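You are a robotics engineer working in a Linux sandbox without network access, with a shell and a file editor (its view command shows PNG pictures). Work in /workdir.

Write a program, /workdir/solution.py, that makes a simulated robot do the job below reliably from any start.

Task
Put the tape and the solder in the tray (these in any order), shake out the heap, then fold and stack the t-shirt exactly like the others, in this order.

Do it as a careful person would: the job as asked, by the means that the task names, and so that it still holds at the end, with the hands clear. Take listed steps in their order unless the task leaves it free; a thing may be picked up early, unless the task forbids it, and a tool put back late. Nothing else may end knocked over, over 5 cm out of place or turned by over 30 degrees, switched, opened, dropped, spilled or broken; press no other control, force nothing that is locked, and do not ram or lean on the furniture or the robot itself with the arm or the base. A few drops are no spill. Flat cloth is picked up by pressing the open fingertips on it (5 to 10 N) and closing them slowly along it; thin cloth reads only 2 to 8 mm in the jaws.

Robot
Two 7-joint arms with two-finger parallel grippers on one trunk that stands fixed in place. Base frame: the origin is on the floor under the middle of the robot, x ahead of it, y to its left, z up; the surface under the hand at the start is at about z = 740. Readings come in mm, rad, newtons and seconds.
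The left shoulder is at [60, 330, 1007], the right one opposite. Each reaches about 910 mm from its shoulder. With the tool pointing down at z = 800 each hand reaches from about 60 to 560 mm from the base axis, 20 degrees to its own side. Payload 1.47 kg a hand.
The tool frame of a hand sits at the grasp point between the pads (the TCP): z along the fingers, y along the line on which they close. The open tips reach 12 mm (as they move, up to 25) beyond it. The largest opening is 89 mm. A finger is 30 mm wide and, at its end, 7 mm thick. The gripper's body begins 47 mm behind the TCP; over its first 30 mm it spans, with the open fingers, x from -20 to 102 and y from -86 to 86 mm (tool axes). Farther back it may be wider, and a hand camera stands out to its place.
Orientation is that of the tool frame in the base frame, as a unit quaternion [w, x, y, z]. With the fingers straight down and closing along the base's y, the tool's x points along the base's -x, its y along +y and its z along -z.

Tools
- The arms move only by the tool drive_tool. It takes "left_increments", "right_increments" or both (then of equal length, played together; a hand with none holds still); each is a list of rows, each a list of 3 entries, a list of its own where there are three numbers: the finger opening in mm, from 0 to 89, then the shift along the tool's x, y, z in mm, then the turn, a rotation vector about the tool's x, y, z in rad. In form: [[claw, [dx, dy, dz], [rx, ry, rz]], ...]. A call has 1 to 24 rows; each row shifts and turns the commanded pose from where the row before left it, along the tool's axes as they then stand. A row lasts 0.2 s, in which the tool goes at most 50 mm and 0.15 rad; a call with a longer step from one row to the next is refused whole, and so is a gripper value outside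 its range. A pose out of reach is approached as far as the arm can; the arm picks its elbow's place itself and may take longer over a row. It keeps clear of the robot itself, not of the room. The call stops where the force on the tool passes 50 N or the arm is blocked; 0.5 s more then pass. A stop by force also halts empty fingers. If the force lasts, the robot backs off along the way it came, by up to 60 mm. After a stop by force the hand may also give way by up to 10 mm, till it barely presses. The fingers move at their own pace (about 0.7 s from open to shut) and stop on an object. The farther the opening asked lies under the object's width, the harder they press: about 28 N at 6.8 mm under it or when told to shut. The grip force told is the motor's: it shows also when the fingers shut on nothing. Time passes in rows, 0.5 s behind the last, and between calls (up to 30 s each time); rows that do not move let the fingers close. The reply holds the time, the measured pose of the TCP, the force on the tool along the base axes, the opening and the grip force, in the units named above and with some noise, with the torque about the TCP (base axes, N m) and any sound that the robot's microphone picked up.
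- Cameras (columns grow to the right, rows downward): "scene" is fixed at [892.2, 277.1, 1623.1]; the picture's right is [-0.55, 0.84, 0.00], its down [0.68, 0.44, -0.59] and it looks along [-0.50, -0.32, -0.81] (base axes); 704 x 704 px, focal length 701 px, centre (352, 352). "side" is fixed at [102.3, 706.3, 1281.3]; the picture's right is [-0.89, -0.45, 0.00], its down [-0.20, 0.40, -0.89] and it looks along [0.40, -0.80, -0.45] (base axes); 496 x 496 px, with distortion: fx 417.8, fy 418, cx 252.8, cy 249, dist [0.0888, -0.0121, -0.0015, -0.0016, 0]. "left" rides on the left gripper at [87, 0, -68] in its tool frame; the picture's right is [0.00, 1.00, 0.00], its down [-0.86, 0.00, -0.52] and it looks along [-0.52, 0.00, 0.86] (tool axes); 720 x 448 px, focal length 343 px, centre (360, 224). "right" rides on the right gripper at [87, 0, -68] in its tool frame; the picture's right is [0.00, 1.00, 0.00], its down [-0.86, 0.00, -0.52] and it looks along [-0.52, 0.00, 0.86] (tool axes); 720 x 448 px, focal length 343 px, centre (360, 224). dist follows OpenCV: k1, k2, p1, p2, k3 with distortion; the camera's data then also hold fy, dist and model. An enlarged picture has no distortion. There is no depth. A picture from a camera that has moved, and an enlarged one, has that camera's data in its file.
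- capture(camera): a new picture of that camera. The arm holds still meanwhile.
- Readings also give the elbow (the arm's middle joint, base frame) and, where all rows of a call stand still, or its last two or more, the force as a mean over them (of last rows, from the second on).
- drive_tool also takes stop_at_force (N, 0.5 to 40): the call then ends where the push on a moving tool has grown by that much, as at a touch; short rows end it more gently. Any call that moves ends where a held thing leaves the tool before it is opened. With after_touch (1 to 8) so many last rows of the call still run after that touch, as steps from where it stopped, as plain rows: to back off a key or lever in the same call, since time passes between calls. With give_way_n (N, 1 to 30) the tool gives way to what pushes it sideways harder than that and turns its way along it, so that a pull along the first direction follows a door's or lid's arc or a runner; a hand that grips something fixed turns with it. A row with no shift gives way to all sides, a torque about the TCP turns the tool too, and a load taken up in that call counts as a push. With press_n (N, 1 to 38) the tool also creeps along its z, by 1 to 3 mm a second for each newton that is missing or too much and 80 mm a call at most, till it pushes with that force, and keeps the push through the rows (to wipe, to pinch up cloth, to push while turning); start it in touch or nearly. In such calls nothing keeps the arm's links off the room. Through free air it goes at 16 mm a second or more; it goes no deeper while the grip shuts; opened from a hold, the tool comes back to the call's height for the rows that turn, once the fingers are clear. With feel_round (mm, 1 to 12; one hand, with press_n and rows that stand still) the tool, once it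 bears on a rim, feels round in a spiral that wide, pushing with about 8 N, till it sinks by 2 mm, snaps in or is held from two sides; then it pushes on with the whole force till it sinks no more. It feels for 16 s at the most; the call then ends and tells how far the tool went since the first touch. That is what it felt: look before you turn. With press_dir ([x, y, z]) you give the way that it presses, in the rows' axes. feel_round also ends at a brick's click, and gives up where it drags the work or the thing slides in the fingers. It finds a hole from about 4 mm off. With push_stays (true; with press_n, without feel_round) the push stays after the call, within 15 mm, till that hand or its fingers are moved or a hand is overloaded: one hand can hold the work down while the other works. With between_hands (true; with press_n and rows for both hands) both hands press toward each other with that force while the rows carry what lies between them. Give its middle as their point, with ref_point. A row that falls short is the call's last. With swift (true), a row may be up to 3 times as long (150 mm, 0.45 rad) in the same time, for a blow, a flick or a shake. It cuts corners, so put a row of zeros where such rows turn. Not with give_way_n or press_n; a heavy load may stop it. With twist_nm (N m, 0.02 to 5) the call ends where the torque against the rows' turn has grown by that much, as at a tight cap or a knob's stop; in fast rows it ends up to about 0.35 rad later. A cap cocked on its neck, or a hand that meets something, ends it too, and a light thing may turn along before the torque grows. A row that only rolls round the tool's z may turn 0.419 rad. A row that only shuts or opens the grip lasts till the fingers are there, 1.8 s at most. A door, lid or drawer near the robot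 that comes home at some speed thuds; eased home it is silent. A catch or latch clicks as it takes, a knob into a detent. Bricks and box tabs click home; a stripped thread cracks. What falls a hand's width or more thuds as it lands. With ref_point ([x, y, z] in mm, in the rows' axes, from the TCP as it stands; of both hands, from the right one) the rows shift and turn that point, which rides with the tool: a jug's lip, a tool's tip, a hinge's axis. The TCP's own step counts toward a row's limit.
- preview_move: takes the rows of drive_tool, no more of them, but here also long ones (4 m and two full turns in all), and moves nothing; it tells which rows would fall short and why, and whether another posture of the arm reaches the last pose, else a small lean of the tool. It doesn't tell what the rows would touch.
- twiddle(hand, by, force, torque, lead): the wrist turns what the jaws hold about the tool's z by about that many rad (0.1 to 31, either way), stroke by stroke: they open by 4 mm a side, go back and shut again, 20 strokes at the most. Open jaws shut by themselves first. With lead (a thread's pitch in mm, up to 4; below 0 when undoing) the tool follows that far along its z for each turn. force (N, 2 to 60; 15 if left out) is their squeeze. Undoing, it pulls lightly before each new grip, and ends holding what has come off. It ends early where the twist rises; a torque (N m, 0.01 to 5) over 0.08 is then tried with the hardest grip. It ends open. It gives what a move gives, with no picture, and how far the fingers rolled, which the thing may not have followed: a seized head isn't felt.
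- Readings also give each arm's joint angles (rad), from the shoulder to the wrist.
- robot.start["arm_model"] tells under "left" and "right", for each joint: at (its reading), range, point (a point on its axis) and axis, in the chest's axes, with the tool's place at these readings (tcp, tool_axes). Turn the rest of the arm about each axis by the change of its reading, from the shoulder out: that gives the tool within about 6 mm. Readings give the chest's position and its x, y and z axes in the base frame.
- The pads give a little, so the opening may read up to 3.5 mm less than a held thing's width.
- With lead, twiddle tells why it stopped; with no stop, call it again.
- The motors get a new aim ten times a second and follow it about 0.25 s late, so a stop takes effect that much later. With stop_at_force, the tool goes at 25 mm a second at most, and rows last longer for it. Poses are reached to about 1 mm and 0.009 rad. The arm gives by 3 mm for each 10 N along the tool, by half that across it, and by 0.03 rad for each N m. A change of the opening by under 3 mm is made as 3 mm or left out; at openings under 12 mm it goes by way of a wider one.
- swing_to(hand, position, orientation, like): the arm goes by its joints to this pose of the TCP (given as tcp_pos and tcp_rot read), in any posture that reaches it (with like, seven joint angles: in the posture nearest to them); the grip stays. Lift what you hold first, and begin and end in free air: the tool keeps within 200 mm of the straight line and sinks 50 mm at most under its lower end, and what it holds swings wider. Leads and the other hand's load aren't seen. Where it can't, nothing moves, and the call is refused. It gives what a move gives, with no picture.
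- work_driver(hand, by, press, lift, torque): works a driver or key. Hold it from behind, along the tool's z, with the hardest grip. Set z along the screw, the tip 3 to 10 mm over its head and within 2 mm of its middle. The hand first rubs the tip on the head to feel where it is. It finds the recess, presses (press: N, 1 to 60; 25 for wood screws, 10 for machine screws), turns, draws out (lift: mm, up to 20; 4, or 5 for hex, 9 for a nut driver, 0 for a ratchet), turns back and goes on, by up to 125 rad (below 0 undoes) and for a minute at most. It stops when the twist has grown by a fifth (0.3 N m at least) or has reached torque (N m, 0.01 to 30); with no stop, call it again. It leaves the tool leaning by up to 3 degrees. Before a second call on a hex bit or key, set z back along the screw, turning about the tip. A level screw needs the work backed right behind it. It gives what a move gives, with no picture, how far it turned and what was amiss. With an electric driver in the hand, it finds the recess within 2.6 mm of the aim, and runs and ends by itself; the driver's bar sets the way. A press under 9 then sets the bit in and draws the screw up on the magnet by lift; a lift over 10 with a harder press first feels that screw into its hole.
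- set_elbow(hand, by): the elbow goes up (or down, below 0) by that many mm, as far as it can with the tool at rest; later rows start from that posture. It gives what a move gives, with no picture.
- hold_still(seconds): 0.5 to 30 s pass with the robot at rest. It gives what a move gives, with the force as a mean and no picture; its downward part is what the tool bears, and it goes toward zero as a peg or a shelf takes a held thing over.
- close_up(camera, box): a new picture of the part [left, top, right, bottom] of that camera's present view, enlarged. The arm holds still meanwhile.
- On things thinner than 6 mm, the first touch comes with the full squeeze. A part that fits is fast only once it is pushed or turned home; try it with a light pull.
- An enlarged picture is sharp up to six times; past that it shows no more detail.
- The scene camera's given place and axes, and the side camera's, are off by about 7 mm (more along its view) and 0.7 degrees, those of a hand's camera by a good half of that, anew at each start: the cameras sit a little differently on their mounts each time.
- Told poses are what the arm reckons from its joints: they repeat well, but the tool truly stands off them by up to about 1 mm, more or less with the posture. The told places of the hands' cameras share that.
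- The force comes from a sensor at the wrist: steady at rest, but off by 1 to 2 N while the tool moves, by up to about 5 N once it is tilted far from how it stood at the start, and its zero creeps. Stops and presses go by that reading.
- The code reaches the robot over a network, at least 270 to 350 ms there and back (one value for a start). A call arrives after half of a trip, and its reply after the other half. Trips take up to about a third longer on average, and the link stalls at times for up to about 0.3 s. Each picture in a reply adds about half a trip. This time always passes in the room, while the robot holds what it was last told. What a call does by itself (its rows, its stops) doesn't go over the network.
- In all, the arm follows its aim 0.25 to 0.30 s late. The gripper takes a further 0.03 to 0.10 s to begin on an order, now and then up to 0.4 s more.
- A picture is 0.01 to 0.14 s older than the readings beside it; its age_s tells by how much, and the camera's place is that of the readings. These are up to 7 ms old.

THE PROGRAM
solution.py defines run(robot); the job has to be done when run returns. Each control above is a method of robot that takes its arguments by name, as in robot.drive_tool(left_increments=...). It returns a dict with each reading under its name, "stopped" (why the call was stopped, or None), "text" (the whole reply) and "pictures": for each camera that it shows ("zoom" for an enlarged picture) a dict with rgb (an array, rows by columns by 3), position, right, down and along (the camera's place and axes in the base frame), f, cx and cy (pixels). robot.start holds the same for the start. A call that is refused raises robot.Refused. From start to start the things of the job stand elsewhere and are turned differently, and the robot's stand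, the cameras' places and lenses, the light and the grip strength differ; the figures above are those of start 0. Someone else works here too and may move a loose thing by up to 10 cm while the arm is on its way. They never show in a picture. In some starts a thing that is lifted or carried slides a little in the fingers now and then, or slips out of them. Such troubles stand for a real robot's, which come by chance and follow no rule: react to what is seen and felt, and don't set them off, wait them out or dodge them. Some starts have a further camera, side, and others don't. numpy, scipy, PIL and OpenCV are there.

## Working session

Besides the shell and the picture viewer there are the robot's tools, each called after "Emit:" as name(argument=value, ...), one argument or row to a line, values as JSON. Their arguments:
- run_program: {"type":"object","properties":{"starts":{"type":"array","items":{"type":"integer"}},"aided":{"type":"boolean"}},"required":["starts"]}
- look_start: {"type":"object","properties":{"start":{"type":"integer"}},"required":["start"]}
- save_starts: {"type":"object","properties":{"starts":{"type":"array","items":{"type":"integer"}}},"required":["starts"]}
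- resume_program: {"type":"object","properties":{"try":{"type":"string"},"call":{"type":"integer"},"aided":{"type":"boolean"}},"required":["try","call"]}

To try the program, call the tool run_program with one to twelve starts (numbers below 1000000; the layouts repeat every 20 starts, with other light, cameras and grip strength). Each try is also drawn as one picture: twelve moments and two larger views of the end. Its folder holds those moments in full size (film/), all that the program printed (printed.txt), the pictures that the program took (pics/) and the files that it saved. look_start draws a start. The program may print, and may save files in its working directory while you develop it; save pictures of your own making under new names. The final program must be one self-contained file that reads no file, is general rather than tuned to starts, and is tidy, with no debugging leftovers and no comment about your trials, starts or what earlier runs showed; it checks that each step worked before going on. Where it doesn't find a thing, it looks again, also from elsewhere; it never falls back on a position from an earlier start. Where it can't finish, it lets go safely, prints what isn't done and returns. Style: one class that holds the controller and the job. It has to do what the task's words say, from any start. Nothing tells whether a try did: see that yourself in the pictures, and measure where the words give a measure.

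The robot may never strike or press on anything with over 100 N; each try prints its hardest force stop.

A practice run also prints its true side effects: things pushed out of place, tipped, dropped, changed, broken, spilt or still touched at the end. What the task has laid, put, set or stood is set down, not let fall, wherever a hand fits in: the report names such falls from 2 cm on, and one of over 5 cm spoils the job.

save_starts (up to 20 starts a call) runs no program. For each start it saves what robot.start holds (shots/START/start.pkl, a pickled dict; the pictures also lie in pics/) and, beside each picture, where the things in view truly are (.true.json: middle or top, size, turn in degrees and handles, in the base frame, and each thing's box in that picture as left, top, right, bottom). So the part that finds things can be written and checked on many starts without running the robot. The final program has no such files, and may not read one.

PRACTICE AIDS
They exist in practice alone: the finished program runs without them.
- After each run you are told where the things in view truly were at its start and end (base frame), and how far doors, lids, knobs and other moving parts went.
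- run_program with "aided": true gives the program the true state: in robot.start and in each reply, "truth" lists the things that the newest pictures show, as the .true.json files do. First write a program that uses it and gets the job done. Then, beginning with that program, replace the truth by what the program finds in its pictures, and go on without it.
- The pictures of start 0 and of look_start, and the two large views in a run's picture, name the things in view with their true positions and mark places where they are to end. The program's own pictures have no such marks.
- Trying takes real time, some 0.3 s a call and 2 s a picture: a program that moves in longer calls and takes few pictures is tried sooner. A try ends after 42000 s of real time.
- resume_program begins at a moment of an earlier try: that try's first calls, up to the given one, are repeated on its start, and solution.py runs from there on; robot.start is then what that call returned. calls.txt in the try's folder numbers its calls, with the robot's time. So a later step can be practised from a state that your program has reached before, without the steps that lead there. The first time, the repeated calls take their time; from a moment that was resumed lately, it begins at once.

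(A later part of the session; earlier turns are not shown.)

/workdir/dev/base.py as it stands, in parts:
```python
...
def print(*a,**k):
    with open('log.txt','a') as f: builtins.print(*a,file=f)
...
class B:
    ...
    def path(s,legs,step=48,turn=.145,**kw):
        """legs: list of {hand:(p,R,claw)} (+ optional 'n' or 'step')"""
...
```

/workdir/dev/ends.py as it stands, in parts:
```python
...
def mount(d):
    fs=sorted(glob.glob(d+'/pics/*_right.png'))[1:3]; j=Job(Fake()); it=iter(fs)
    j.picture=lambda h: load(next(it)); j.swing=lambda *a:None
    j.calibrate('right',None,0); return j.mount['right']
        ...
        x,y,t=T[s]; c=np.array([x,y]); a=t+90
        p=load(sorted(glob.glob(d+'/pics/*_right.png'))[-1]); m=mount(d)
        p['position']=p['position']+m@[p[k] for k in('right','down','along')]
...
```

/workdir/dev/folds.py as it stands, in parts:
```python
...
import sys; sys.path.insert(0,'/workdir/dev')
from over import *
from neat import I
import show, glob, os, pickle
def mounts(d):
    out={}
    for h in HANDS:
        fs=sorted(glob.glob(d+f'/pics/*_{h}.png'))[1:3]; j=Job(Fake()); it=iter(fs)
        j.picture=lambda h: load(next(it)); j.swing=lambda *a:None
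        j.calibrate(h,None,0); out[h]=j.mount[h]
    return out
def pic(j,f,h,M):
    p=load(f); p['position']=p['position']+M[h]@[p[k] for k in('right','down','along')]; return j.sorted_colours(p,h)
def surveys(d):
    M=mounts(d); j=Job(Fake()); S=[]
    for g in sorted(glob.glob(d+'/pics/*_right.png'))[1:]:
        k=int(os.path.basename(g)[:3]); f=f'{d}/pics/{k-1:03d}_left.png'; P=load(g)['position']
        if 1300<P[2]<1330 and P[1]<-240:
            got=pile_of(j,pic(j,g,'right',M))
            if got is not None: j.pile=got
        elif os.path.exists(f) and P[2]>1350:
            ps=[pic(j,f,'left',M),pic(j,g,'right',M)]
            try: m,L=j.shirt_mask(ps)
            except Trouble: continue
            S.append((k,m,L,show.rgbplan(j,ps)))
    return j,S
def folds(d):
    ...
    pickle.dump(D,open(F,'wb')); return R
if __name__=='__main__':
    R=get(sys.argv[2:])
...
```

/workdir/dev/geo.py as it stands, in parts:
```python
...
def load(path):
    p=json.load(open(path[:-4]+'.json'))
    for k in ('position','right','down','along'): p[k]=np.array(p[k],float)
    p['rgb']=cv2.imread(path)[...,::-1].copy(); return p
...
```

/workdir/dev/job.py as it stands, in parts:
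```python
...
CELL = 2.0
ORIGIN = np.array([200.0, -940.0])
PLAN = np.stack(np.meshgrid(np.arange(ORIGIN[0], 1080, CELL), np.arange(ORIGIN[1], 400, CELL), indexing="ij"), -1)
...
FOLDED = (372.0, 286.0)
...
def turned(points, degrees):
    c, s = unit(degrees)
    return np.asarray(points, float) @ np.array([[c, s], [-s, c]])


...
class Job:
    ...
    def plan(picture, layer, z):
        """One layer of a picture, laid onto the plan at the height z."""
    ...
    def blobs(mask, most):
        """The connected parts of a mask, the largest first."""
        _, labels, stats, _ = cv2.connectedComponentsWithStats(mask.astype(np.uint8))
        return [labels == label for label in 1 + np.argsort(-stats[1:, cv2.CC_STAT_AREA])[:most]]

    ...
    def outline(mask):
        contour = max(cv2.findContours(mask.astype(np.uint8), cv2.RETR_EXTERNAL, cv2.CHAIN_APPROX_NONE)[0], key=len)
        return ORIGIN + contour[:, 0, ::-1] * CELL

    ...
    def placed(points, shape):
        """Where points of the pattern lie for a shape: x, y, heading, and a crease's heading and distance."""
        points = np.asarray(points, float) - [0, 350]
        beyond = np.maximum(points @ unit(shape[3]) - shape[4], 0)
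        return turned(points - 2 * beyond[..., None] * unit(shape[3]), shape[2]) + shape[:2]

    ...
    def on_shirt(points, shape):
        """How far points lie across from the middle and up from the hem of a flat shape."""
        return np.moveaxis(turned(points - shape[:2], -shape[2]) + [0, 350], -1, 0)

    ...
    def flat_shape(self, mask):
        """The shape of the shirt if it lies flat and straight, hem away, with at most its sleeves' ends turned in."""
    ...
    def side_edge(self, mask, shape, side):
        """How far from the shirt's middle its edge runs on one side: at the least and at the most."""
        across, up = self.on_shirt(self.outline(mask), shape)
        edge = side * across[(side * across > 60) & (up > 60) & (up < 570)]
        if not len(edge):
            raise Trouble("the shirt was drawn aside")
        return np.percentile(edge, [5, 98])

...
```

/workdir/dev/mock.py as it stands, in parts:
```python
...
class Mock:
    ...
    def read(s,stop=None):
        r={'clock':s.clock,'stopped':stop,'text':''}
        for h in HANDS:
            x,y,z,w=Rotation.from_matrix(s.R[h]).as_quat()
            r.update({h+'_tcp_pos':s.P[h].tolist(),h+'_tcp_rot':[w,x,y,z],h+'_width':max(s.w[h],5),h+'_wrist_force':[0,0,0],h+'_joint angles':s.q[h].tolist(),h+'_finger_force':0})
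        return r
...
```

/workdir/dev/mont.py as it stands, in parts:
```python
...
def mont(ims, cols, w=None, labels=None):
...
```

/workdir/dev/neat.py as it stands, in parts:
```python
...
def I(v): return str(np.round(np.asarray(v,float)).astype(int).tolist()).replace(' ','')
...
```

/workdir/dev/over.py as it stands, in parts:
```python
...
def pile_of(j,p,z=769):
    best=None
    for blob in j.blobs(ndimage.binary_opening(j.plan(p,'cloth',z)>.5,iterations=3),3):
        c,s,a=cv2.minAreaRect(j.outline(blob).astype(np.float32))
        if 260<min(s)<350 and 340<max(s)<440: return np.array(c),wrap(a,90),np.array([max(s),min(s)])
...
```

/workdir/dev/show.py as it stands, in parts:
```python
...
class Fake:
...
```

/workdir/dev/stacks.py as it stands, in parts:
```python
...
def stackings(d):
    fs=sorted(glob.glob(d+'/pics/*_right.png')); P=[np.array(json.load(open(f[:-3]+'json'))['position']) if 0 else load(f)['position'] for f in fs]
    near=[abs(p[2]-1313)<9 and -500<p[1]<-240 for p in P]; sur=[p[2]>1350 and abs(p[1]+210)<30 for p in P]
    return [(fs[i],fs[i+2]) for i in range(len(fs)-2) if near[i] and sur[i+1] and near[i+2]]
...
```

View /workdir/view/en049.png

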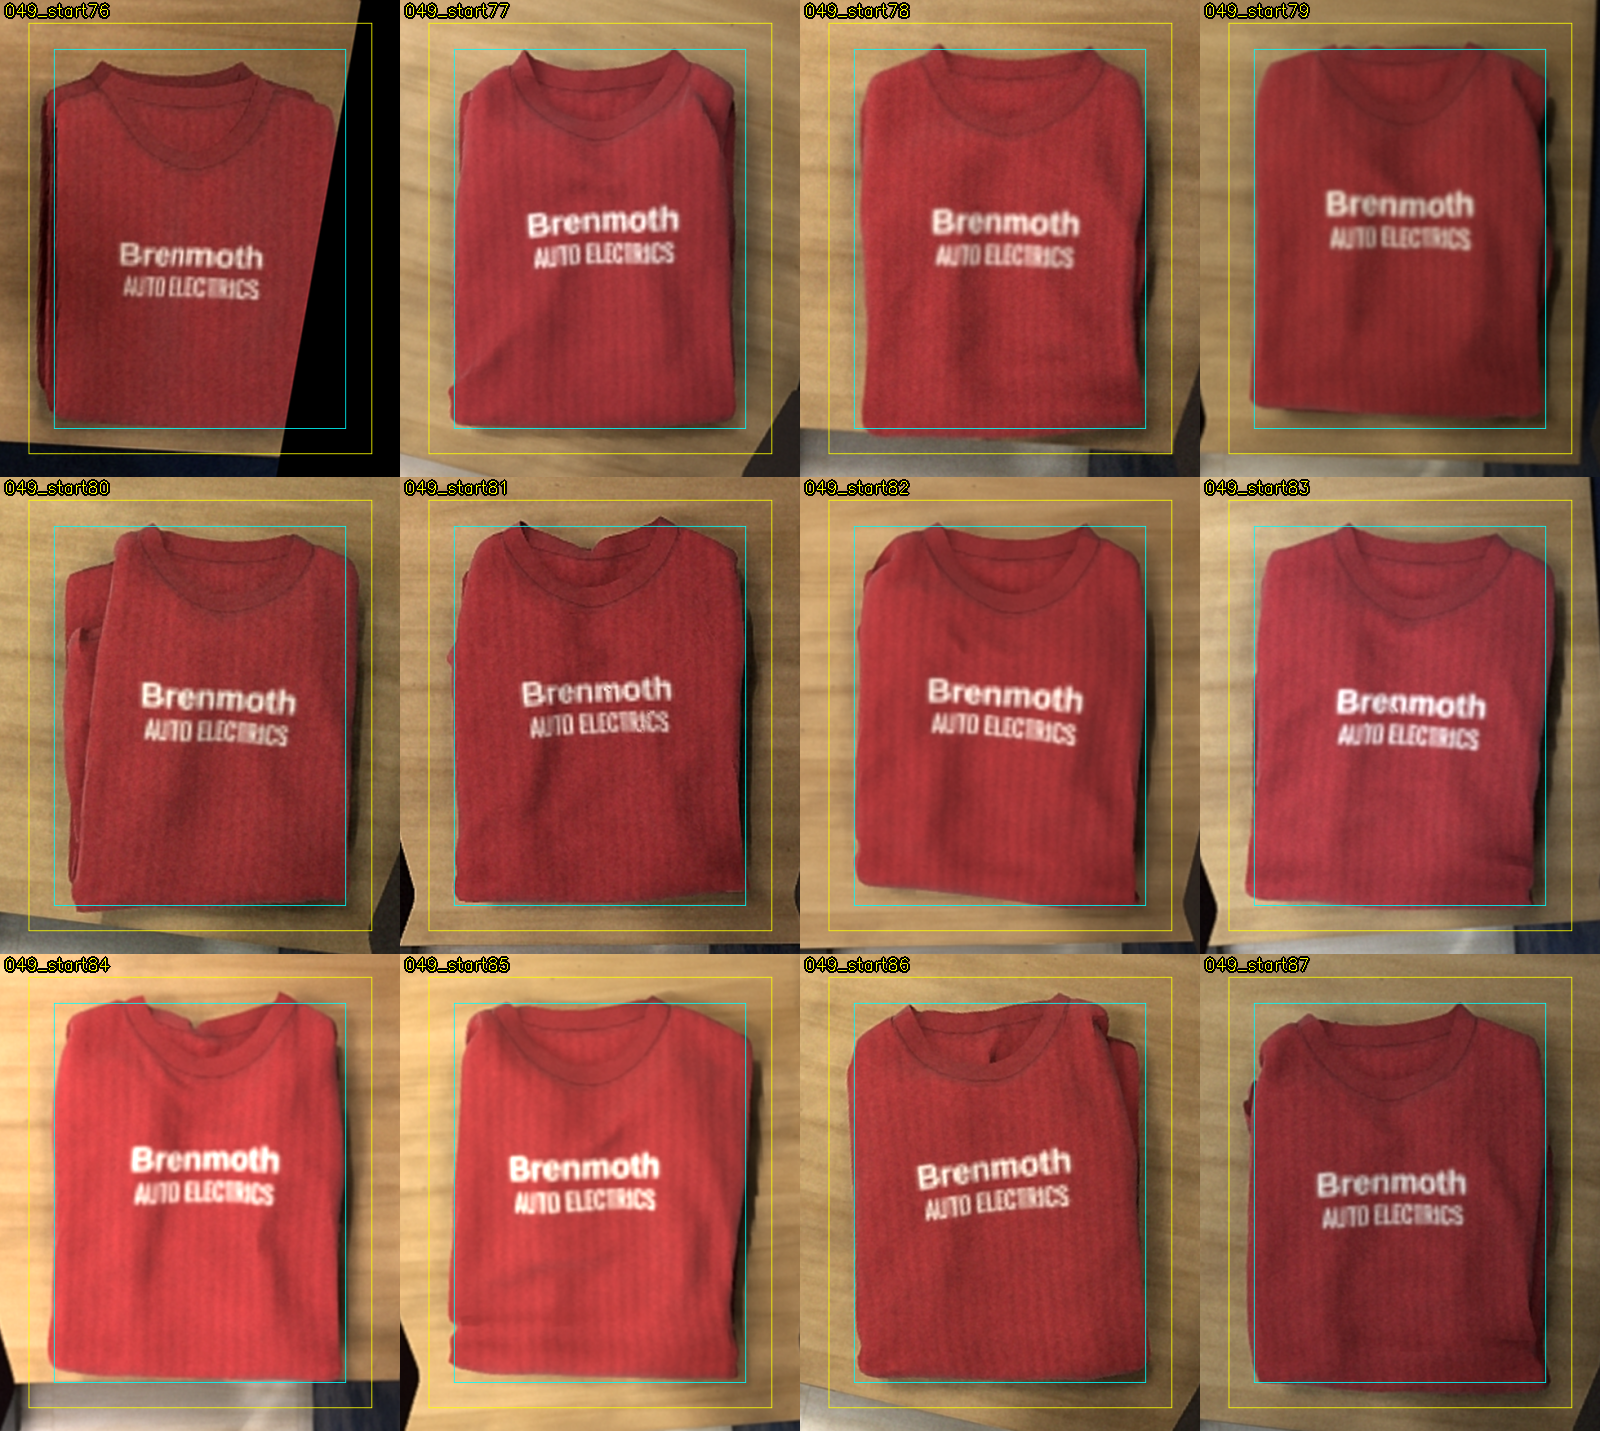

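View /workdir/view/st049.png

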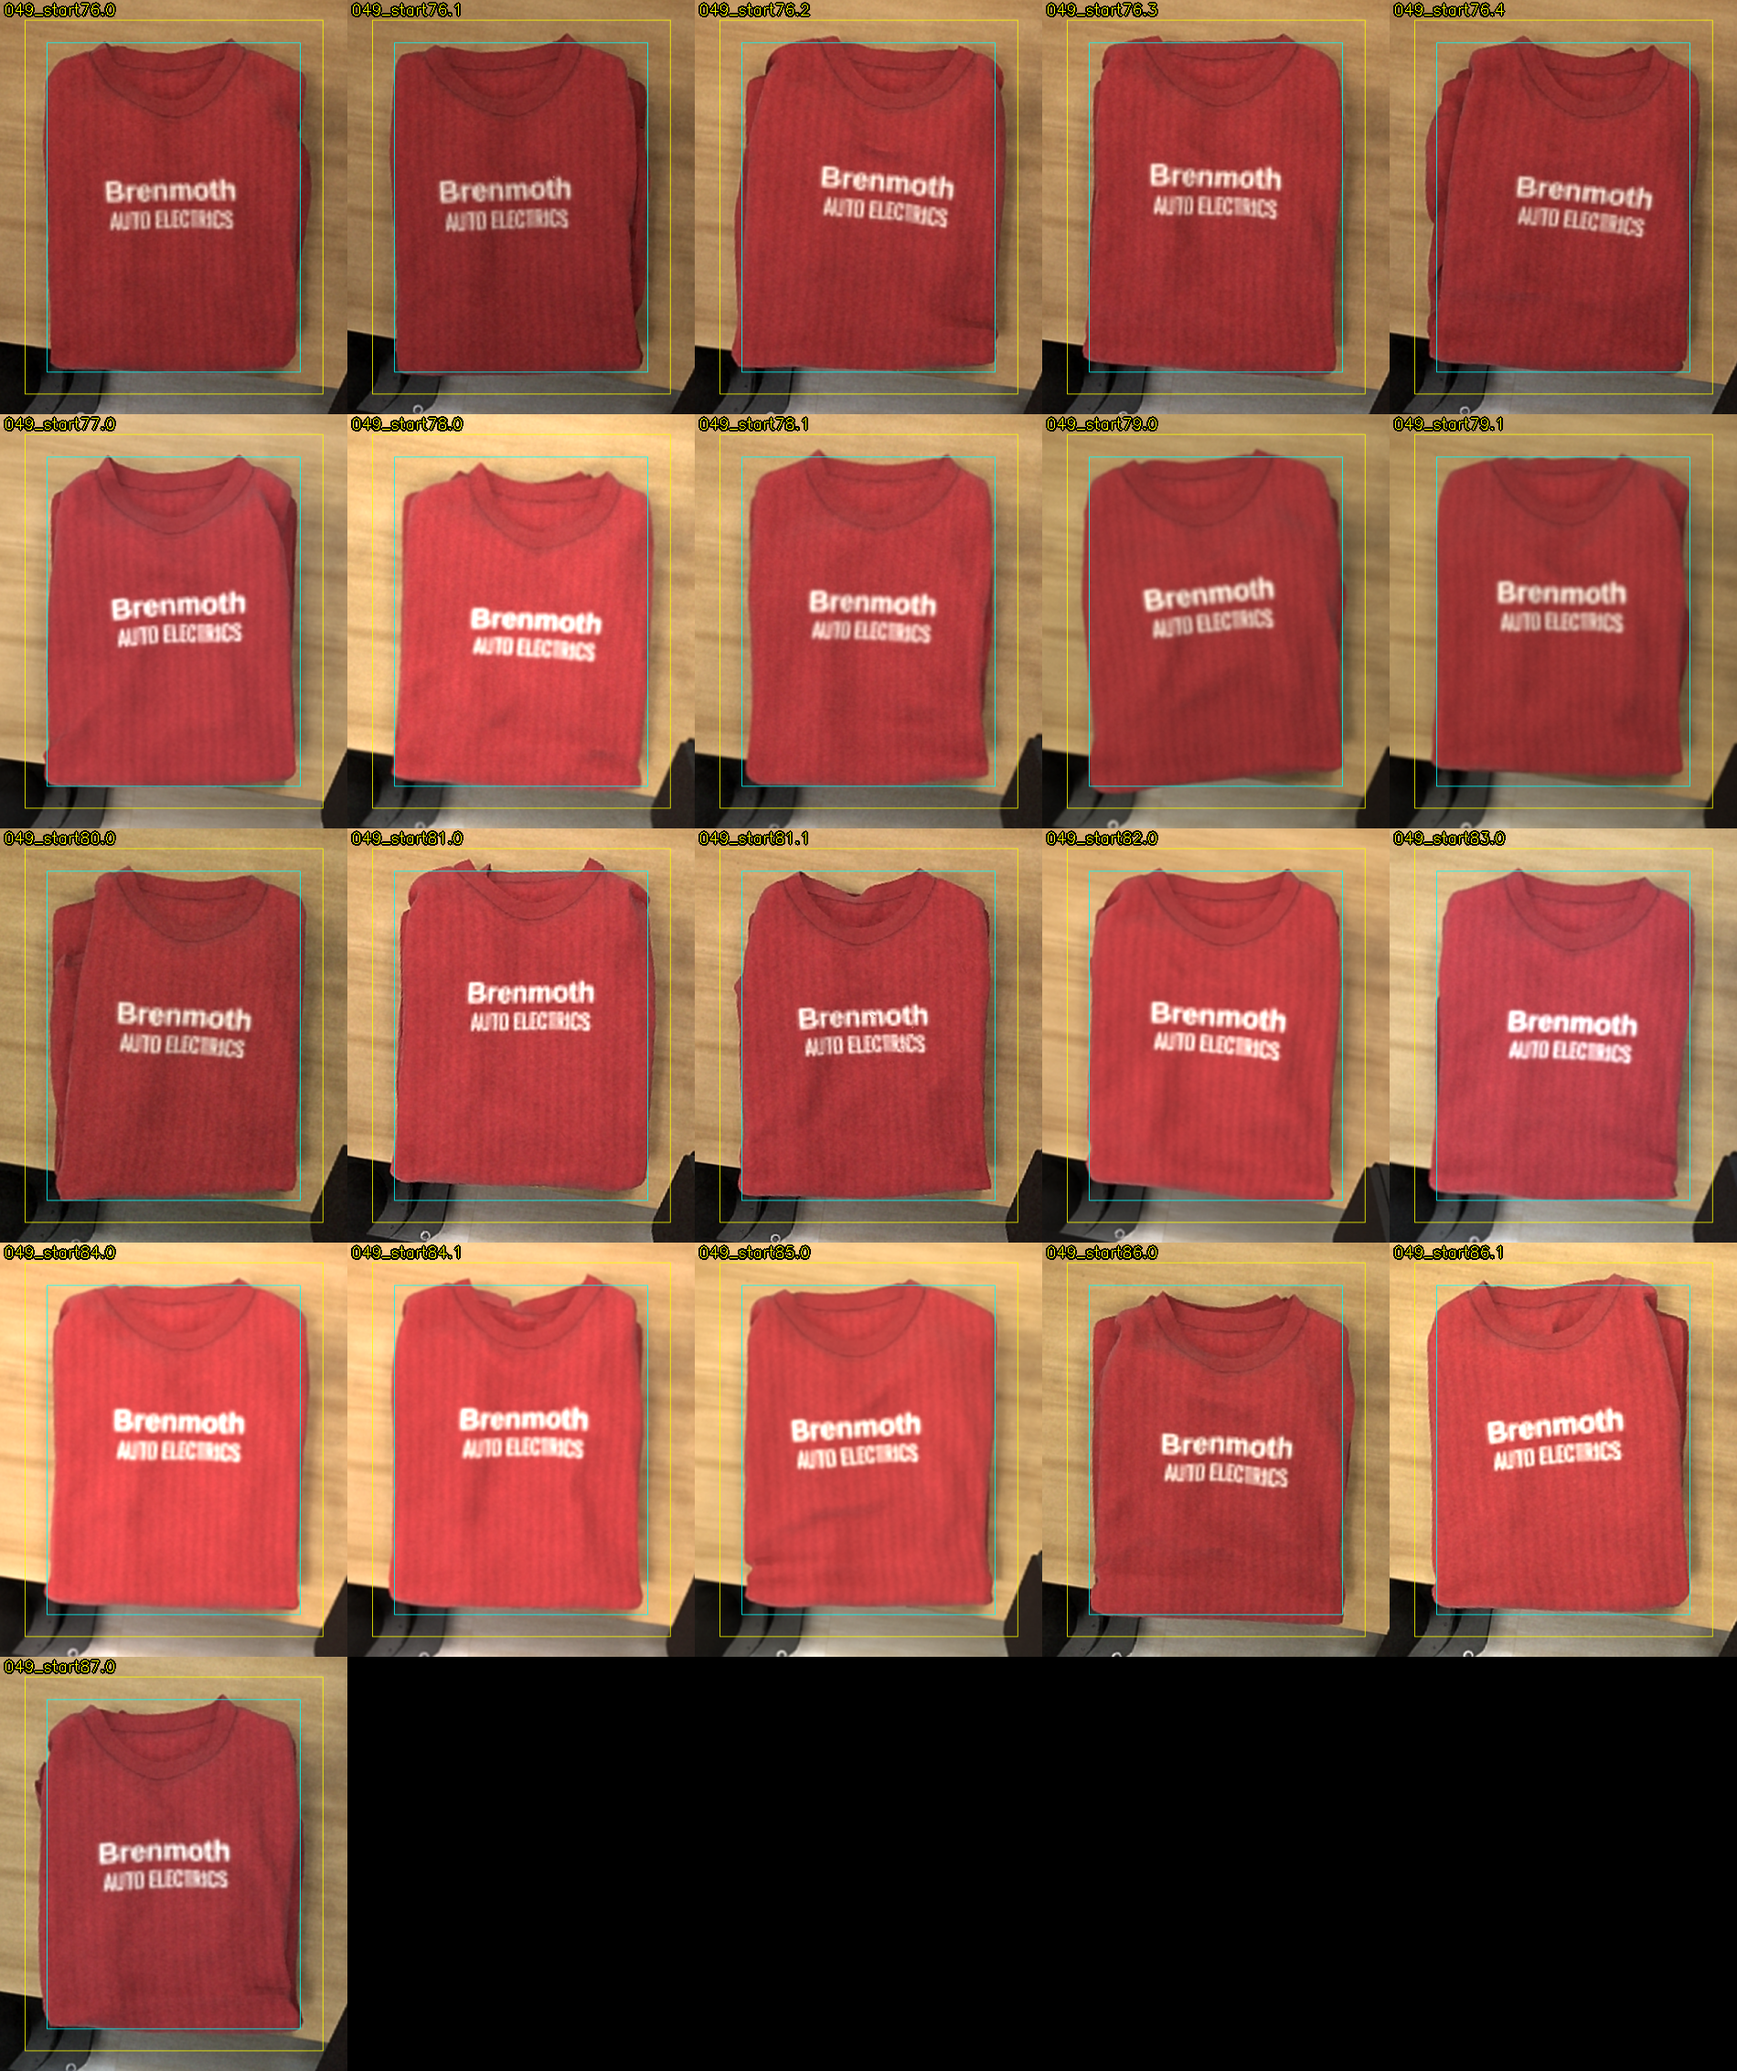

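```bash
cd /workdir && for d in runs/049_start*; do echo $d $(stat -c %y $d/film.png | cut -c1-19) $(stat -c %y $d/pics/000_scene.png | cut -c12-19) $(tail -1 $d/calls.txt); done; ls runs/049_start76/pics | sort -n | tail -8; nproc; 
sed -i "s|p=load(sorted(glob.glob(d+'/pics/\*_right.png'))\[-1\])|p=load(sorted(glob.glob(d+'/pics/*_right.png'),key=lambda f:int(os.path.basename(f).split('_')[0]))[-1])|; s|fs=sorted(glob.glob(d+'/pics/\*_right.png'))\[1:3\]|fs=sorted(glob.glob(d+'/pics/*_right.png'),key=lambda f:int(os.path.basename(f).split('_')[0]))[1:3]|" dev/ends.py; python dev/ends.py view/en049.png 049 dev/t049.txt | head -1; python - <<'E'
import cv2
im=cv2.imread('/workdir/view/en049.png'); h=im.shape[0]//3
import numpy as np
cv2.imwrite('/workdir/view/f.png',cv2.resize(np.hstack([im[:h,:400],im[h:2*h,:400],im[2*h:,800:1200]]),None,fx=1.4,fy=1.4))
E
```

```text
runs/049_start76 1970-01-01 00:00:00 00:00:00 1021 2722.4 s capture
runs/049_start77 1970-01-01 00:00:00 00:00:00 272 674.2 s capture
runs/049_start78 1970-01-01 00:00:00 00:00:00 414 1025.3 s capture
runs/049_start79 1970-01-01 00:00:00 00:00:00 422 1073.2 s capture
runs/049_start80 1970-01-01 00:00:00 00:00:00 225 542.5 s capture
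runs/049_start81 1970-01-01 00:00:00 00:00:00 653 1712.8 s capture
runs/049_start82 1970-01-01 00:00:00 00:00:00 233 537.8 s capture
runs/049_start83 1970-01-01 00:00:00 00:00:00 301 718.0 s capture
runs/049_start84 1970-01-01 00:00:00 00:00:00 365 906.5 s capture
runs/049_start85 1970-01-01 00:00:00 00:00:00 277 653.4 s capture
runs/049_start86 1970-01-01 00:00:00 00:00:00 362 888.9 s capture
runs/049_start87 1970-01-01 00:00:00 00:00:00 212 477.2 s capture
1074_right.json
1074_right.png
1078_left.json
1078_left.png
1087_left.json
1087_left.png
1096_left.json
1096_left.png
2
049_start76 mount [0,-1,5] tilt 1.2 print [4,0] far 190 near 184 L [136,141] R [150,160] box [374,301] rect [299,374]
```

View /workdir/view/f.png

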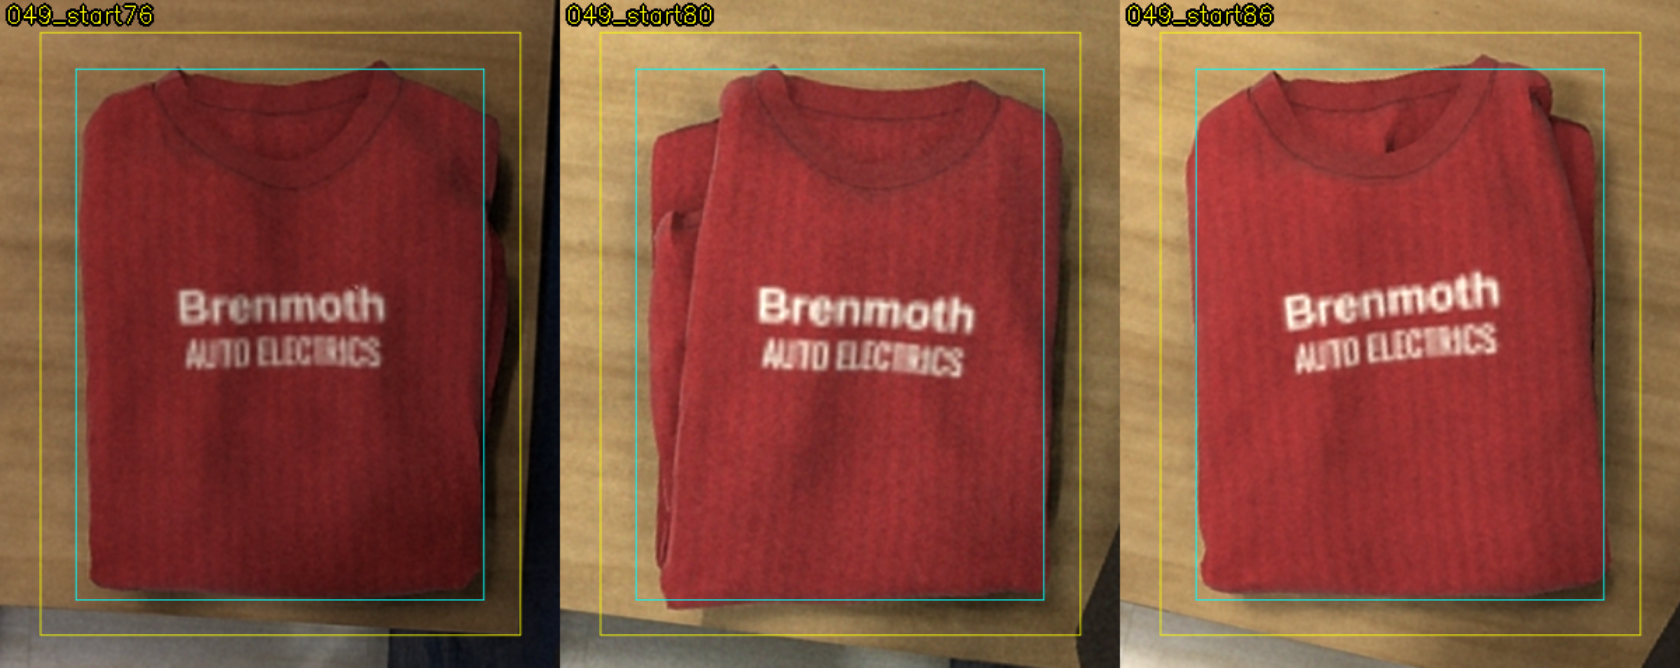

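```bash
cd /workdir && cat > solution.py <<'E'
import sys; sys.path.insert(0,'/workdir/dev')
import exp
def run(robot):
    pass
E
```

```text
(no output)
```

Emit:
resume_program(
  try="049_start87",
  call=1,
  aided=true,
)

```text
start 87: the program ran to its end; ended at 0 s after 0 calls; force stops 0; side effects: none; picture: runs/050_start87/film.png
truly, at the start (base frame, mm): tape middle [380.0, -46.0, 749.0], turned -57.0 degrees; tray top [406.0, 91.0, 744.0], turned -99.0 degrees; solder middle [405.0, -417.0, 752.0], turned 90.0 degrees; red t-shirt middle [651.0, -219.0, 793.0], its own corners (two of the hem, then the upper outer ends) [[556.0, -192.0, 742.0], [605.0, -210.0, 741.0], [553.0, -300.0, 753.0], [573.0, -267.0, 744.0]], the middle of its top edge [675.0, -217.0, 833.0], 12% lying open; tray middle [406.0, 91.0, 753.0], turned -99.0 degrees
truly, at the end (base frame, mm): tape middle [380.0, -46.0, 749.0], turned -57.0 degrees; tray top [406.0, 91.0, 744.0], turned -99.0 degrees; solder middle [405.0, -417.0, 752.0], turned 90.0 degrees; red t-shirt middle [651.0, -219.0, 793.0], its own corners (two of the hem, then the upper outer ends) [[556.0, -192.0, 742.0], [605.0, -210.0, 741.0], [553.0, -300.0, 753.0], [573.0, -267.0, 744.0]], the middle of its top edge [675.0, -217.0, 833.0], 12% lying open; tray middle [406.0, 91.0, 753.0], turned -99.0 degrees
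```

```bash
cd /workdir && cp dev/job_v13.py solution.py && cmp solution.py runs/049_start87/solution.py && echo restored
```

```text
restored
```

```bash
cd /workdir && python - <<'E'
import re
for f in ('dev/folds.py','dev/stacks.py'):
    s=open(f).read()
    s=s.replace("sorted(glob.glob(d+f'/pics/*_{h}.png'))","sorted(glob.glob(d+f'/pics/*_{h}.png'),key=num)").replace("sorted(glob.glob(d+'/pics/*_right.png'))","sorted(glob.glob(d+'/pics/*_right.png'),key=num)").replace("k=int(os.path.basename(g)[:3])","k=num(g)")
    s=s.replace("from over import *\n","from over import *\ndef num(f): return int(f.split('/')[-1].split('_')[0])\n")
    open(f,'w').write(s)
E
cat > dev/passes.py <<'E'
"""every folding pass of some batches: masks of the stages, and the measures of the stack that followed"""
import sys; sys.path.insert(0,'/workdir/dev')
from folds import *
from stacks import stackings
def measures(j,picture,centre,angle,z=795):
    cloth, letters = (j.plan(picture, layer, z) > 0.5 for layer in ("cloth", "letters"))
    mask = ndimage.binary_fill_holes(j.blobs(ndimage.binary_opening(cloth, iterations=3), 1)[0])
    letters = turned(PLAN[letters & ndimage.binary_erosion(mask, iterations=12)] - centre, -angle)
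    edge = turned(j.outline(mask) - centre, -angle); low, high = edge.min(0), edge.max(0)
    sides = [np.median(side * edge[(abs(edge[:, 0]) < 140) & (side * edge[:, 1] > 0), 1]) for side in (1, -1)]
    along, across = (np.percentile(letters, 2, 0) + np.percentile(letters, 98, 0)) / 2
    return dict(larger=high-low-FOLDED,beyond=(np.array([high,-low])-np.divide(FOLDED,2)).ravel(),stick=np.array([high[1]-sides[0],-low[1]-sides[1]]),along=along,across=across-(sides[0]-sides[1])/2,off=across,tilt=-np.degrees(np.polyfit(letters[:,1],letters[:,0],1)[0]),fill=mask.sum()*4/np.prod(high-low+2))
def passes(d):
    j,S=surveys(d); M=mounts(d); ST=stackings(d); out=[]
    flats=[(i,j.flat_shape(s[1])) for i,s in enumerate(S) if s[2]<1500]; flats=[(i,sh) for i,sh in flats if sh is not None]
    for n,(i,sh) in enumerate(flats):
        stop=flats[n+1][0] if n+1<len(flats) else len(S); T=S[i:min(stop,i+5)]
        r=dict(run=d[5:]+'.%d'%n,shape=sh,ks=[t[0] for t in T],masks=[t[1] for t in T],ims=[t[3] for t in T],stack=None)
        for f0,f1 in ST:
            if len(T)==5 and num(f0)<T[4][0]<num(f1):
                k=Job(Fake()); got=pile_of(k,pic(k,f0,'right',M)); r['stack']=measures(k,pic(k,f1,'right',M),*got[:2]); r['pile']=got; r['pic']=f1
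        out.append(r)
    return out
def allp(batches=('043','044','045','049')):
    F='/workdir/dev/passes.pkl'; D=pickle.load(open(F,'rb')) if os.path.exists(F) else {}; R=[]; new=False
    for d in sorted(sum((glob.glob('runs/'+b+'*') for b in batches),[])):
        if d not in D: D[d]=passes(d); new=True
        R+=D[d]
    if new: pickle.dump(D,open(F,'wb'))
    return R
J=Job(Fake())
def line(m,sh,lo,hi,w):
    a,u=J.on_shirt(J.outline(m),sh); s=(abs(a)<w)&(u>lo)&(u<hi); p=np.polyfit(a[s],u[s],1); return np.degrees(p[0]),p[1]
def edges(m,sh,ups):
    a,u=J.on_shirt(PLAN[m],sh); return np.array([[a[abs(u-x)<8].max(),-a[abs(u-x)<8].min()] if (abs(u-x)<8).any() else [0,0] for x in ups])
if __name__=='__main__':
    for r in allp(sys.argv[1:]):
        if r['stack'] is None: print(r['run'],'no stack',[I(J.side_edge(m,r['shape'],s)) for m,s in zip(r['masks'][1:3],(1,-1))]); continue
        s=r['stack']; e=edges(r['masks'][2],r['shape'],(40,300,540))
        print(r['run'],'fold %4.1f@%.0f'%line(r['masks'][3],r['shape'],200,420,110),'L',I(e[:,0]),'R',I(e[:,1]),'|',' '.join('%s %s'%(k,I(v)) for k,v in s.items() if k!='fill').replace(', ',','))
E
time python dev/passes.py 043 044 045 049
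```

```text
043_start40.0 no stack ['[128,146]', '[75,152]']
043_start40.1 fold  0.1@332 L [123,138,142] R [105,126,122] | larger [0,16] beyond [6,4,-6,12] stick [6,11] along 13 across -6 off -7 tilt -2
043_start41.0 fold  0.7@334 L [125,138,136] R [113,126,122] | larger [-5,-2] beyond [-3,-3,-1,2] stick [4,8] along 1 across -1 off -2 tilt 0
043_start42.0 fold  1.4@334 L [115,131,138] R [111,133,112] | larger [2,2] beyond [3,3,-1,-1] stick [10,6] along 9 across 2 off 2 tilt 0
043_start43.0 fold  0.6@336 L [122,140,153] R [106,129,112] | larger [-2,50] beyond [6,20,-8,30] stick [9,18] along 15 across 22 off 21 tilt 4
043_start43.1 fold -1.9@340 L [120,136,146] R [102,120,138] | larger [3,9] beyond [5,0,-2,10] stick [4,14] along 4 across 9 off 9 tilt 4
043_start44.0 fold -3.9@338 L [127,135,128] R [105,135,136] | larger [-3,5] beyond [-3,0,0,4] stick [5,10] along 2 across -10 off -10 tilt -2
043_start46.0 fold -4.7@333 L [117,132,136] R [121,136,124] | larger [9,0] beyond [6,2,3,-2] stick [5,7] along 8 across 3 off 6 tilt 3
043_start47.0 fold -3.0@334 L [128,142,134] R [100,123,124] | larger [4,17] beyond [8,6,-4,11] stick [6,9] along 4 across 4 off 3 tilt 3
043_start48.0 fold  1.4@339 L [129,136,144] R [111,134,136] | larger [5,5] beyond [7,8,-2,-3] stick [9,3] along 15 across 2 off 5 tilt 3
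043_start49.0 fold -2.0@334 L [121,136,135] R [99,128,123] | larger [7,1] beyond [6,-7,1,8] stick [3,7] along 5 across -6 off -11 tilt 1
043_start50.0 fold -4.9@341 L [121,135,127] R [113,131,126] | larger [-1,4] beyond [-2,6,2,-1] stick [5,6] along 5 across -7 off -3 tilt 4
043_start51.0 fold -6.8@328 L [102,131,127] R [113,128,123] | larger [12,20] beyond [17,7,-5,13] stick [5,11] along 26 across 16 off 16 tilt 5
043_start51.1 fold -0.2@341 L [129,133,118] R [111,131,146] | larger [-2,8] beyond [4,0,-7,8] stick [3,8] along 14 across -2 off -3 tilt -1
044_start52.0 fold -5.4@335 L [119,140,139] R [96,128,127] | larger [-5,10] beyond [5,6,-10,4] stick [5,8] along 6 across 2 off 4 tilt 1
044_start53.0 fold -2.6@338 L [112,124,134] R [108,130,166] | larger [-6,7] beyond [-8,3,2,4] stick [8,8] along -8 across 6 off 5 tilt -1
044_start54.0 fold  0.2@336 L [114,134,133] R [112,128,125] | larger [7,3] beyond [5,-2,2,5] stick [7,6] along 12 across 0 off -4 tilt -2
044_start55.0 fold -1.7@344 L [98,125,117] R [108,129,113] | larger [3,-1] beyond [3,-4,0,2] stick [7,7] along 0 across 10 off 7 tilt 1
044_start56.0 fold -5.1@337 L [118,137,158] R [103,123,139] | larger [6,2] beyond [0,5,6,-3] stick [11,5] along -4 across 5 off 7 tilt 2
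044_start57.0 fold -0.9@335 L [116,130,129] R [108,132,119] | larger [4,-2] beyond [7,-2,-3,0] stick [4,3] along 13 across 4 off 2 tilt 0
044_start58.0 fold -0.2@331 L [113,138,136] R [105,144,154] | larger [3,21] beyond [5,4,-2,16] stick [5,5] along 8 across 13 off 7 tilt 3
044_start58.1 fold  2.8@337 L [125,137,125] R [111,125,119] | larger [-10,-8] beyond [-4,-7,-6,-1] stick [3,5] along -3 across 2 off 0 tilt -2
044_start59.0 fold -1.1@326 L [120,133,123] R [116,127,135] | larger [9,-3] beyond [12,-4,-2,1] stick [4,8] along 19 across 6 off 5 tilt -1
044_start60.0 fold  0.9@341 L [113,132,134] R [103,125,112] | larger [3,-12] beyond [3,-5,0,-7] stick [5,4] along 1 across -1 off 0 tilt 2
044_start61.0 fold -4.4@337 L [118,132,121] R [105,124,121] | larger [1,-6] beyond [8,-7,-7,1] stick [4,8] along 8 across 4 off 2 tilt 3
044_start62.0 fold -2.8@327 L [152,148,139] R [117,126,123] | larger [8,12] beyond [6,9,3,3] stick [6,4] along 16 across -1 off 2 tilt 3
044_start63.0 fold -5.8@340 L [118,134,127] R [112,125,118] | larger [5,0] beyond [9,0,-4,1] stick [4,6] along 8 across 7 off 7 tilt 3
045_start64.0 fold -2.0@349 L [118,135,133] R [110,127,111] | larger [-3,2] beyond [1,0,-5,2] stick [7,4] along -7 across 2 off -1 tilt 3
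045_start65.0 fold -3.6@335 L [118,138,138] R [123,134,124] | larger [-1,6] beyond [5,-2,-7,8] stick [9,5] along 13 across 8 off 1 tilt 4
045_start66.0 fold -1.8@347 L [122,127,128] R [112,129,130] | larger [-10,2] beyond [-5,3,-5,-1] stick [8,10] along 0 across -4 off -1 tilt -2
045_start67.0 no stack ['[124,134]', '[76,142]']
045_start67.1 fold  2.5@330 L [119,136,135] R [115,132,129] | larger [4,15] beyond [8,20,-4,-5] stick [8,4] along 15 across 4 off 14 tilt 1
045_start67.2 fold  0.6@340 L [115,133,132] R [115,123,108] | larger [2,10] beyond [-3,3,5,6] stick [5,9] along -6 across 7 off 7 tilt 4
045_start68.0 fold  0.0@343 L [115,130,121] R [115,128,113] | larger [-6,-7] beyond [-2,-1,-4,-6] stick [9,6] along 1 across -2 off -2 tilt 0
045_start69.0 fold -1.6@336 L [120,133,128] R [124,137,120] | larger [-4,5] beyond [-2,-2,-2,7] stick [7,6] along -5 across 3 off -2 tilt 0
045_start70.0 fold  3.7@330 L [125,140,134] R [108,135,146] | larger [7,14] beyond [9,-3,-1,17] stick [5,10] along 6 across 0 off -7 tilt 0
045_start70.1 fold -4.3@355 L [129,137,135] R [110,129,117] | larger [-10,-2] beyond [-12,-3,2,1] stick [5,6] along -14 across 4 off 2 tilt 4
045_start71.0 fold  0.4@354 L [105,129,132] R [111,131,124] | larger [-9,11] beyond [-10,13,1,-2] stick [8,6] along -14 across 17 off 23 tilt 4
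045_start71.1 fold  2.6@336 L [130,141,140] R [108,127,126] | larger [-2,3] beyond [2,4,-4,-1] stick [10,8] along 2 across -4 off -3 tilt 1
045_start72.0 fold  1.2@339 L [129,140,135] R [99,124,115] | larger [-7,-4] beyond [-3,-5,-5,2] stick [3,7] along -1 across -3 off -4 tilt 1
045_start73.0 fold  0.1@339 L [130,140,137] R [98,130,133] | larger [-13,14] beyond [-5,3,-8,12] stick [9,6] along -1 across -4 off -10 tilt -4
045_start74.0 no stack ['[117,135]', '[75,139]']
045_start75.0 fold -3.6@332 L [126,129,116] R [108,129,124] | larger [-6,3] beyond [2,-5,-8,8] stick [4,8] along 13 across -7 off -12 tilt -2
049_start76.0 fold -4.9@341 L [114,133,134] R [117,133,134] | larger [5,2] beyond [3,2,1,0] stick [5,6] along 2 across 16 off 17 tilt 1
049_start76.1 fold -5.6@342 L [125,137,136] R [111,135,136] | larger [-3,18] beyond [2,9,-5,8] stick [10,5] along 12 across -18 off -20 tilt -5
049_start76.2 no stack ['[121,136]', '[117,156]']
049_start76.3 fold  4.9@340 L [122,132,122] R [116,134,130] | larger [4,7] beyond [4,8,0,-1] stick [14,7] along 17 across 1 off 1 tilt -3
049_start76.4 fold  3.5@343 L [145,135,118] R [119,136,142] | larger [0,16] beyond [2,9,-2,7] stick [5,8] along 1 across -25 off -23 tilt -5
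049_start76.5 fold -2.3@345 L [111,131,133] R [115,127,114] | larger [-4,10] beyond [-1,2,-4,8] stick [5,10] along 2 across 5 off 4 tilt -1
049_start77.0 fold -3.2@345 L [128,141,148] R [109,121,120] | larger [-6,-3] beyond [-4,5,-2,-8] stick [10,5] along 2 across -8 off -4 tilt 2
049_start78.0 no stack ['[119,142]', '[115,160]']
049_start78.1 fold  4.0@329 L [124,143,142] R [92,127,126] | larger [-2,14] beyond [-7,7,6,7] stick [15,5] along -15 across -11 off -17 tilt -3
049_start78.2 fold -5.1@334 L [121,135,144] R [115,119,118] | larger [11,-1] beyond [6,0,5,-1] stick [10,3] along 4 across -1 off -4 tilt -2
049_start79.0 fold -5.0@341 L [120,141,145] R [112,125,113] | larger [19,12] beyond [9,9,10,4] stick [5,7] along 16 across 4 off 8 tilt 4
049_start79.1 fold  1.0@337 L [127,142,143] R [105,120,113] | larger [-10,6] beyond [1,5,-11,0] stick [7,8] along 16 across -1 off 2 tilt -1
049_start80.0 fold -4.4@344 L [115,126,112] R [103,130,128] | larger [4,1] beyond [2,-4,2,5] stick [4,8] along 5 across -8 off -11 tilt -3
049_start81.0 no stack ['[126,137]', '[119,157]']
049_start81.1 fold  1.2@338 L [136,143,139] R [112,130,117] | larger [2,15] beyond [13,5,-11,10] stick [11,5] along 33 across -6 off -11 tilt 0
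049_start81.2 fold  0.6@341 L [120,139,157] R [110,130,120] | larger [1,4] beyond [3,8,-2,-4] stick [8,7] along 6 across 1 off 7 tilt 1
049_start82.0 fold  6.3@339 L [118,134,145] R [106,130,137] | larger [-1,-1] beyond [0,2,0,-3] stick [7,4] along 5 across -4 off -2 tilt -4
049_start83.0 no stack ['[130,149]', '[97,127]']
049_start83.1 fold  3.7@331 L [127,141,138] R [111,125,124] | larger [1,13] beyond [2,9,-1,5] stick [12,9] along 0 across -11 off -11 tilt -2
049_start84.0 fold -0.2@334 L [130,137,133] R [117,134,122] | larger [0,15] beyond [6,7,-6,8] stick [15,8] along 16 across 0 off -4 tilt -2
049_start84.1 fold -0.3@340 L [119,138,135] R [116,128,120] | larger [2,1] beyond [9,6,-7,-5] stick [6,4] along 19 across -7 off -3 tilt 0
049_start85.0 no stack ['[119,132]', '[92,151]']
049_start85.1 fold  4.1@338 L [120,138,138] R [112,132,116] | larger [-4,6] beyond [3,3,-7,2] stick [6,9] along 8 across 14 off 16 tilt 2
049_start86.0 fold  0.9@345 L [130,139,127] R [114,135,125] | larger [-5,11] beyond [-13,0,8,11] stick [7,9] along -12 across -6 off -10 tilt -3
049_start86.1 fold -0.8@344 L [118,138,134] R [102,122,108] | larger [0,5] beyond [7,8,-7,-2] stick [6,6] along 11 across 3 off 9 tilt 5
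049_start87.0 fold  1.6@342 L [109,132,133] R [114,131,122] | larger [5,11] beyond [1,10,4,1] stick [3,7] along -1 across 6 off 12 tilt 0
real	3m29.252s
user	3m13.440s
sys	0m22.517s
```

```bash
cd /workdir && cat > dev/pv.py <<'E'
"""pv.py out stages(e.g. 012) run...: stage views of passes"""
import sys; sys.path.insert(0,'/workdir/dev')
from passes import *
R={r['run']:r for r in allp(sorted({a[:3] for a in sys.argv[4:]}))}; ims=[];labs=[]
for a in sys.argv[4:]:
    r=R[a.replace(':','_start')]
    for k in map(int,sys.argv[2]):
        im=r['ims'][k].copy(); sh=r['shape']
        for x in (143,-143,0):
            p=[tuple(((J.placed([x,u],sh)-ORIGIN)/CELL)[::-1].round().astype(int).tolist()) for u in (0,650)]; cv2.line(im,*p,(160,160,0),1)
        v=np.ascontiguousarray(im[::-1,::-1])[70:440,20:400] if k==0 else np.ascontiguousarray(im[::-1,::-1])[70:440,90:400] if k==1 else np.ascontiguousarray(im[::-1,::-1])[70:440,100:330]
        ims.append(cv2.resize(np.clip((v/255.)**1.1*340,0,255).astype(np.uint8),None,fx=1.35,fy=1.35,interpolation=cv2.INTER_CUBIC)); labs.append(a)
cv2.imwrite(sys.argv[1],mont(ims,int(sys.argv[3]),None,labs))
E
python dev/pv.py view/f.png 2 6 049:76.2 049:78.0 049:81.0 049:83.0 049:85.0 044:53.0 043:40.0 045:67.0 045:74.0 049:80.0 049:86.1 049:79.1 049:76.0 049:82.0 045:73.0 045:70.0 044:58.0 043:51.1
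```

```text
(no output)
```

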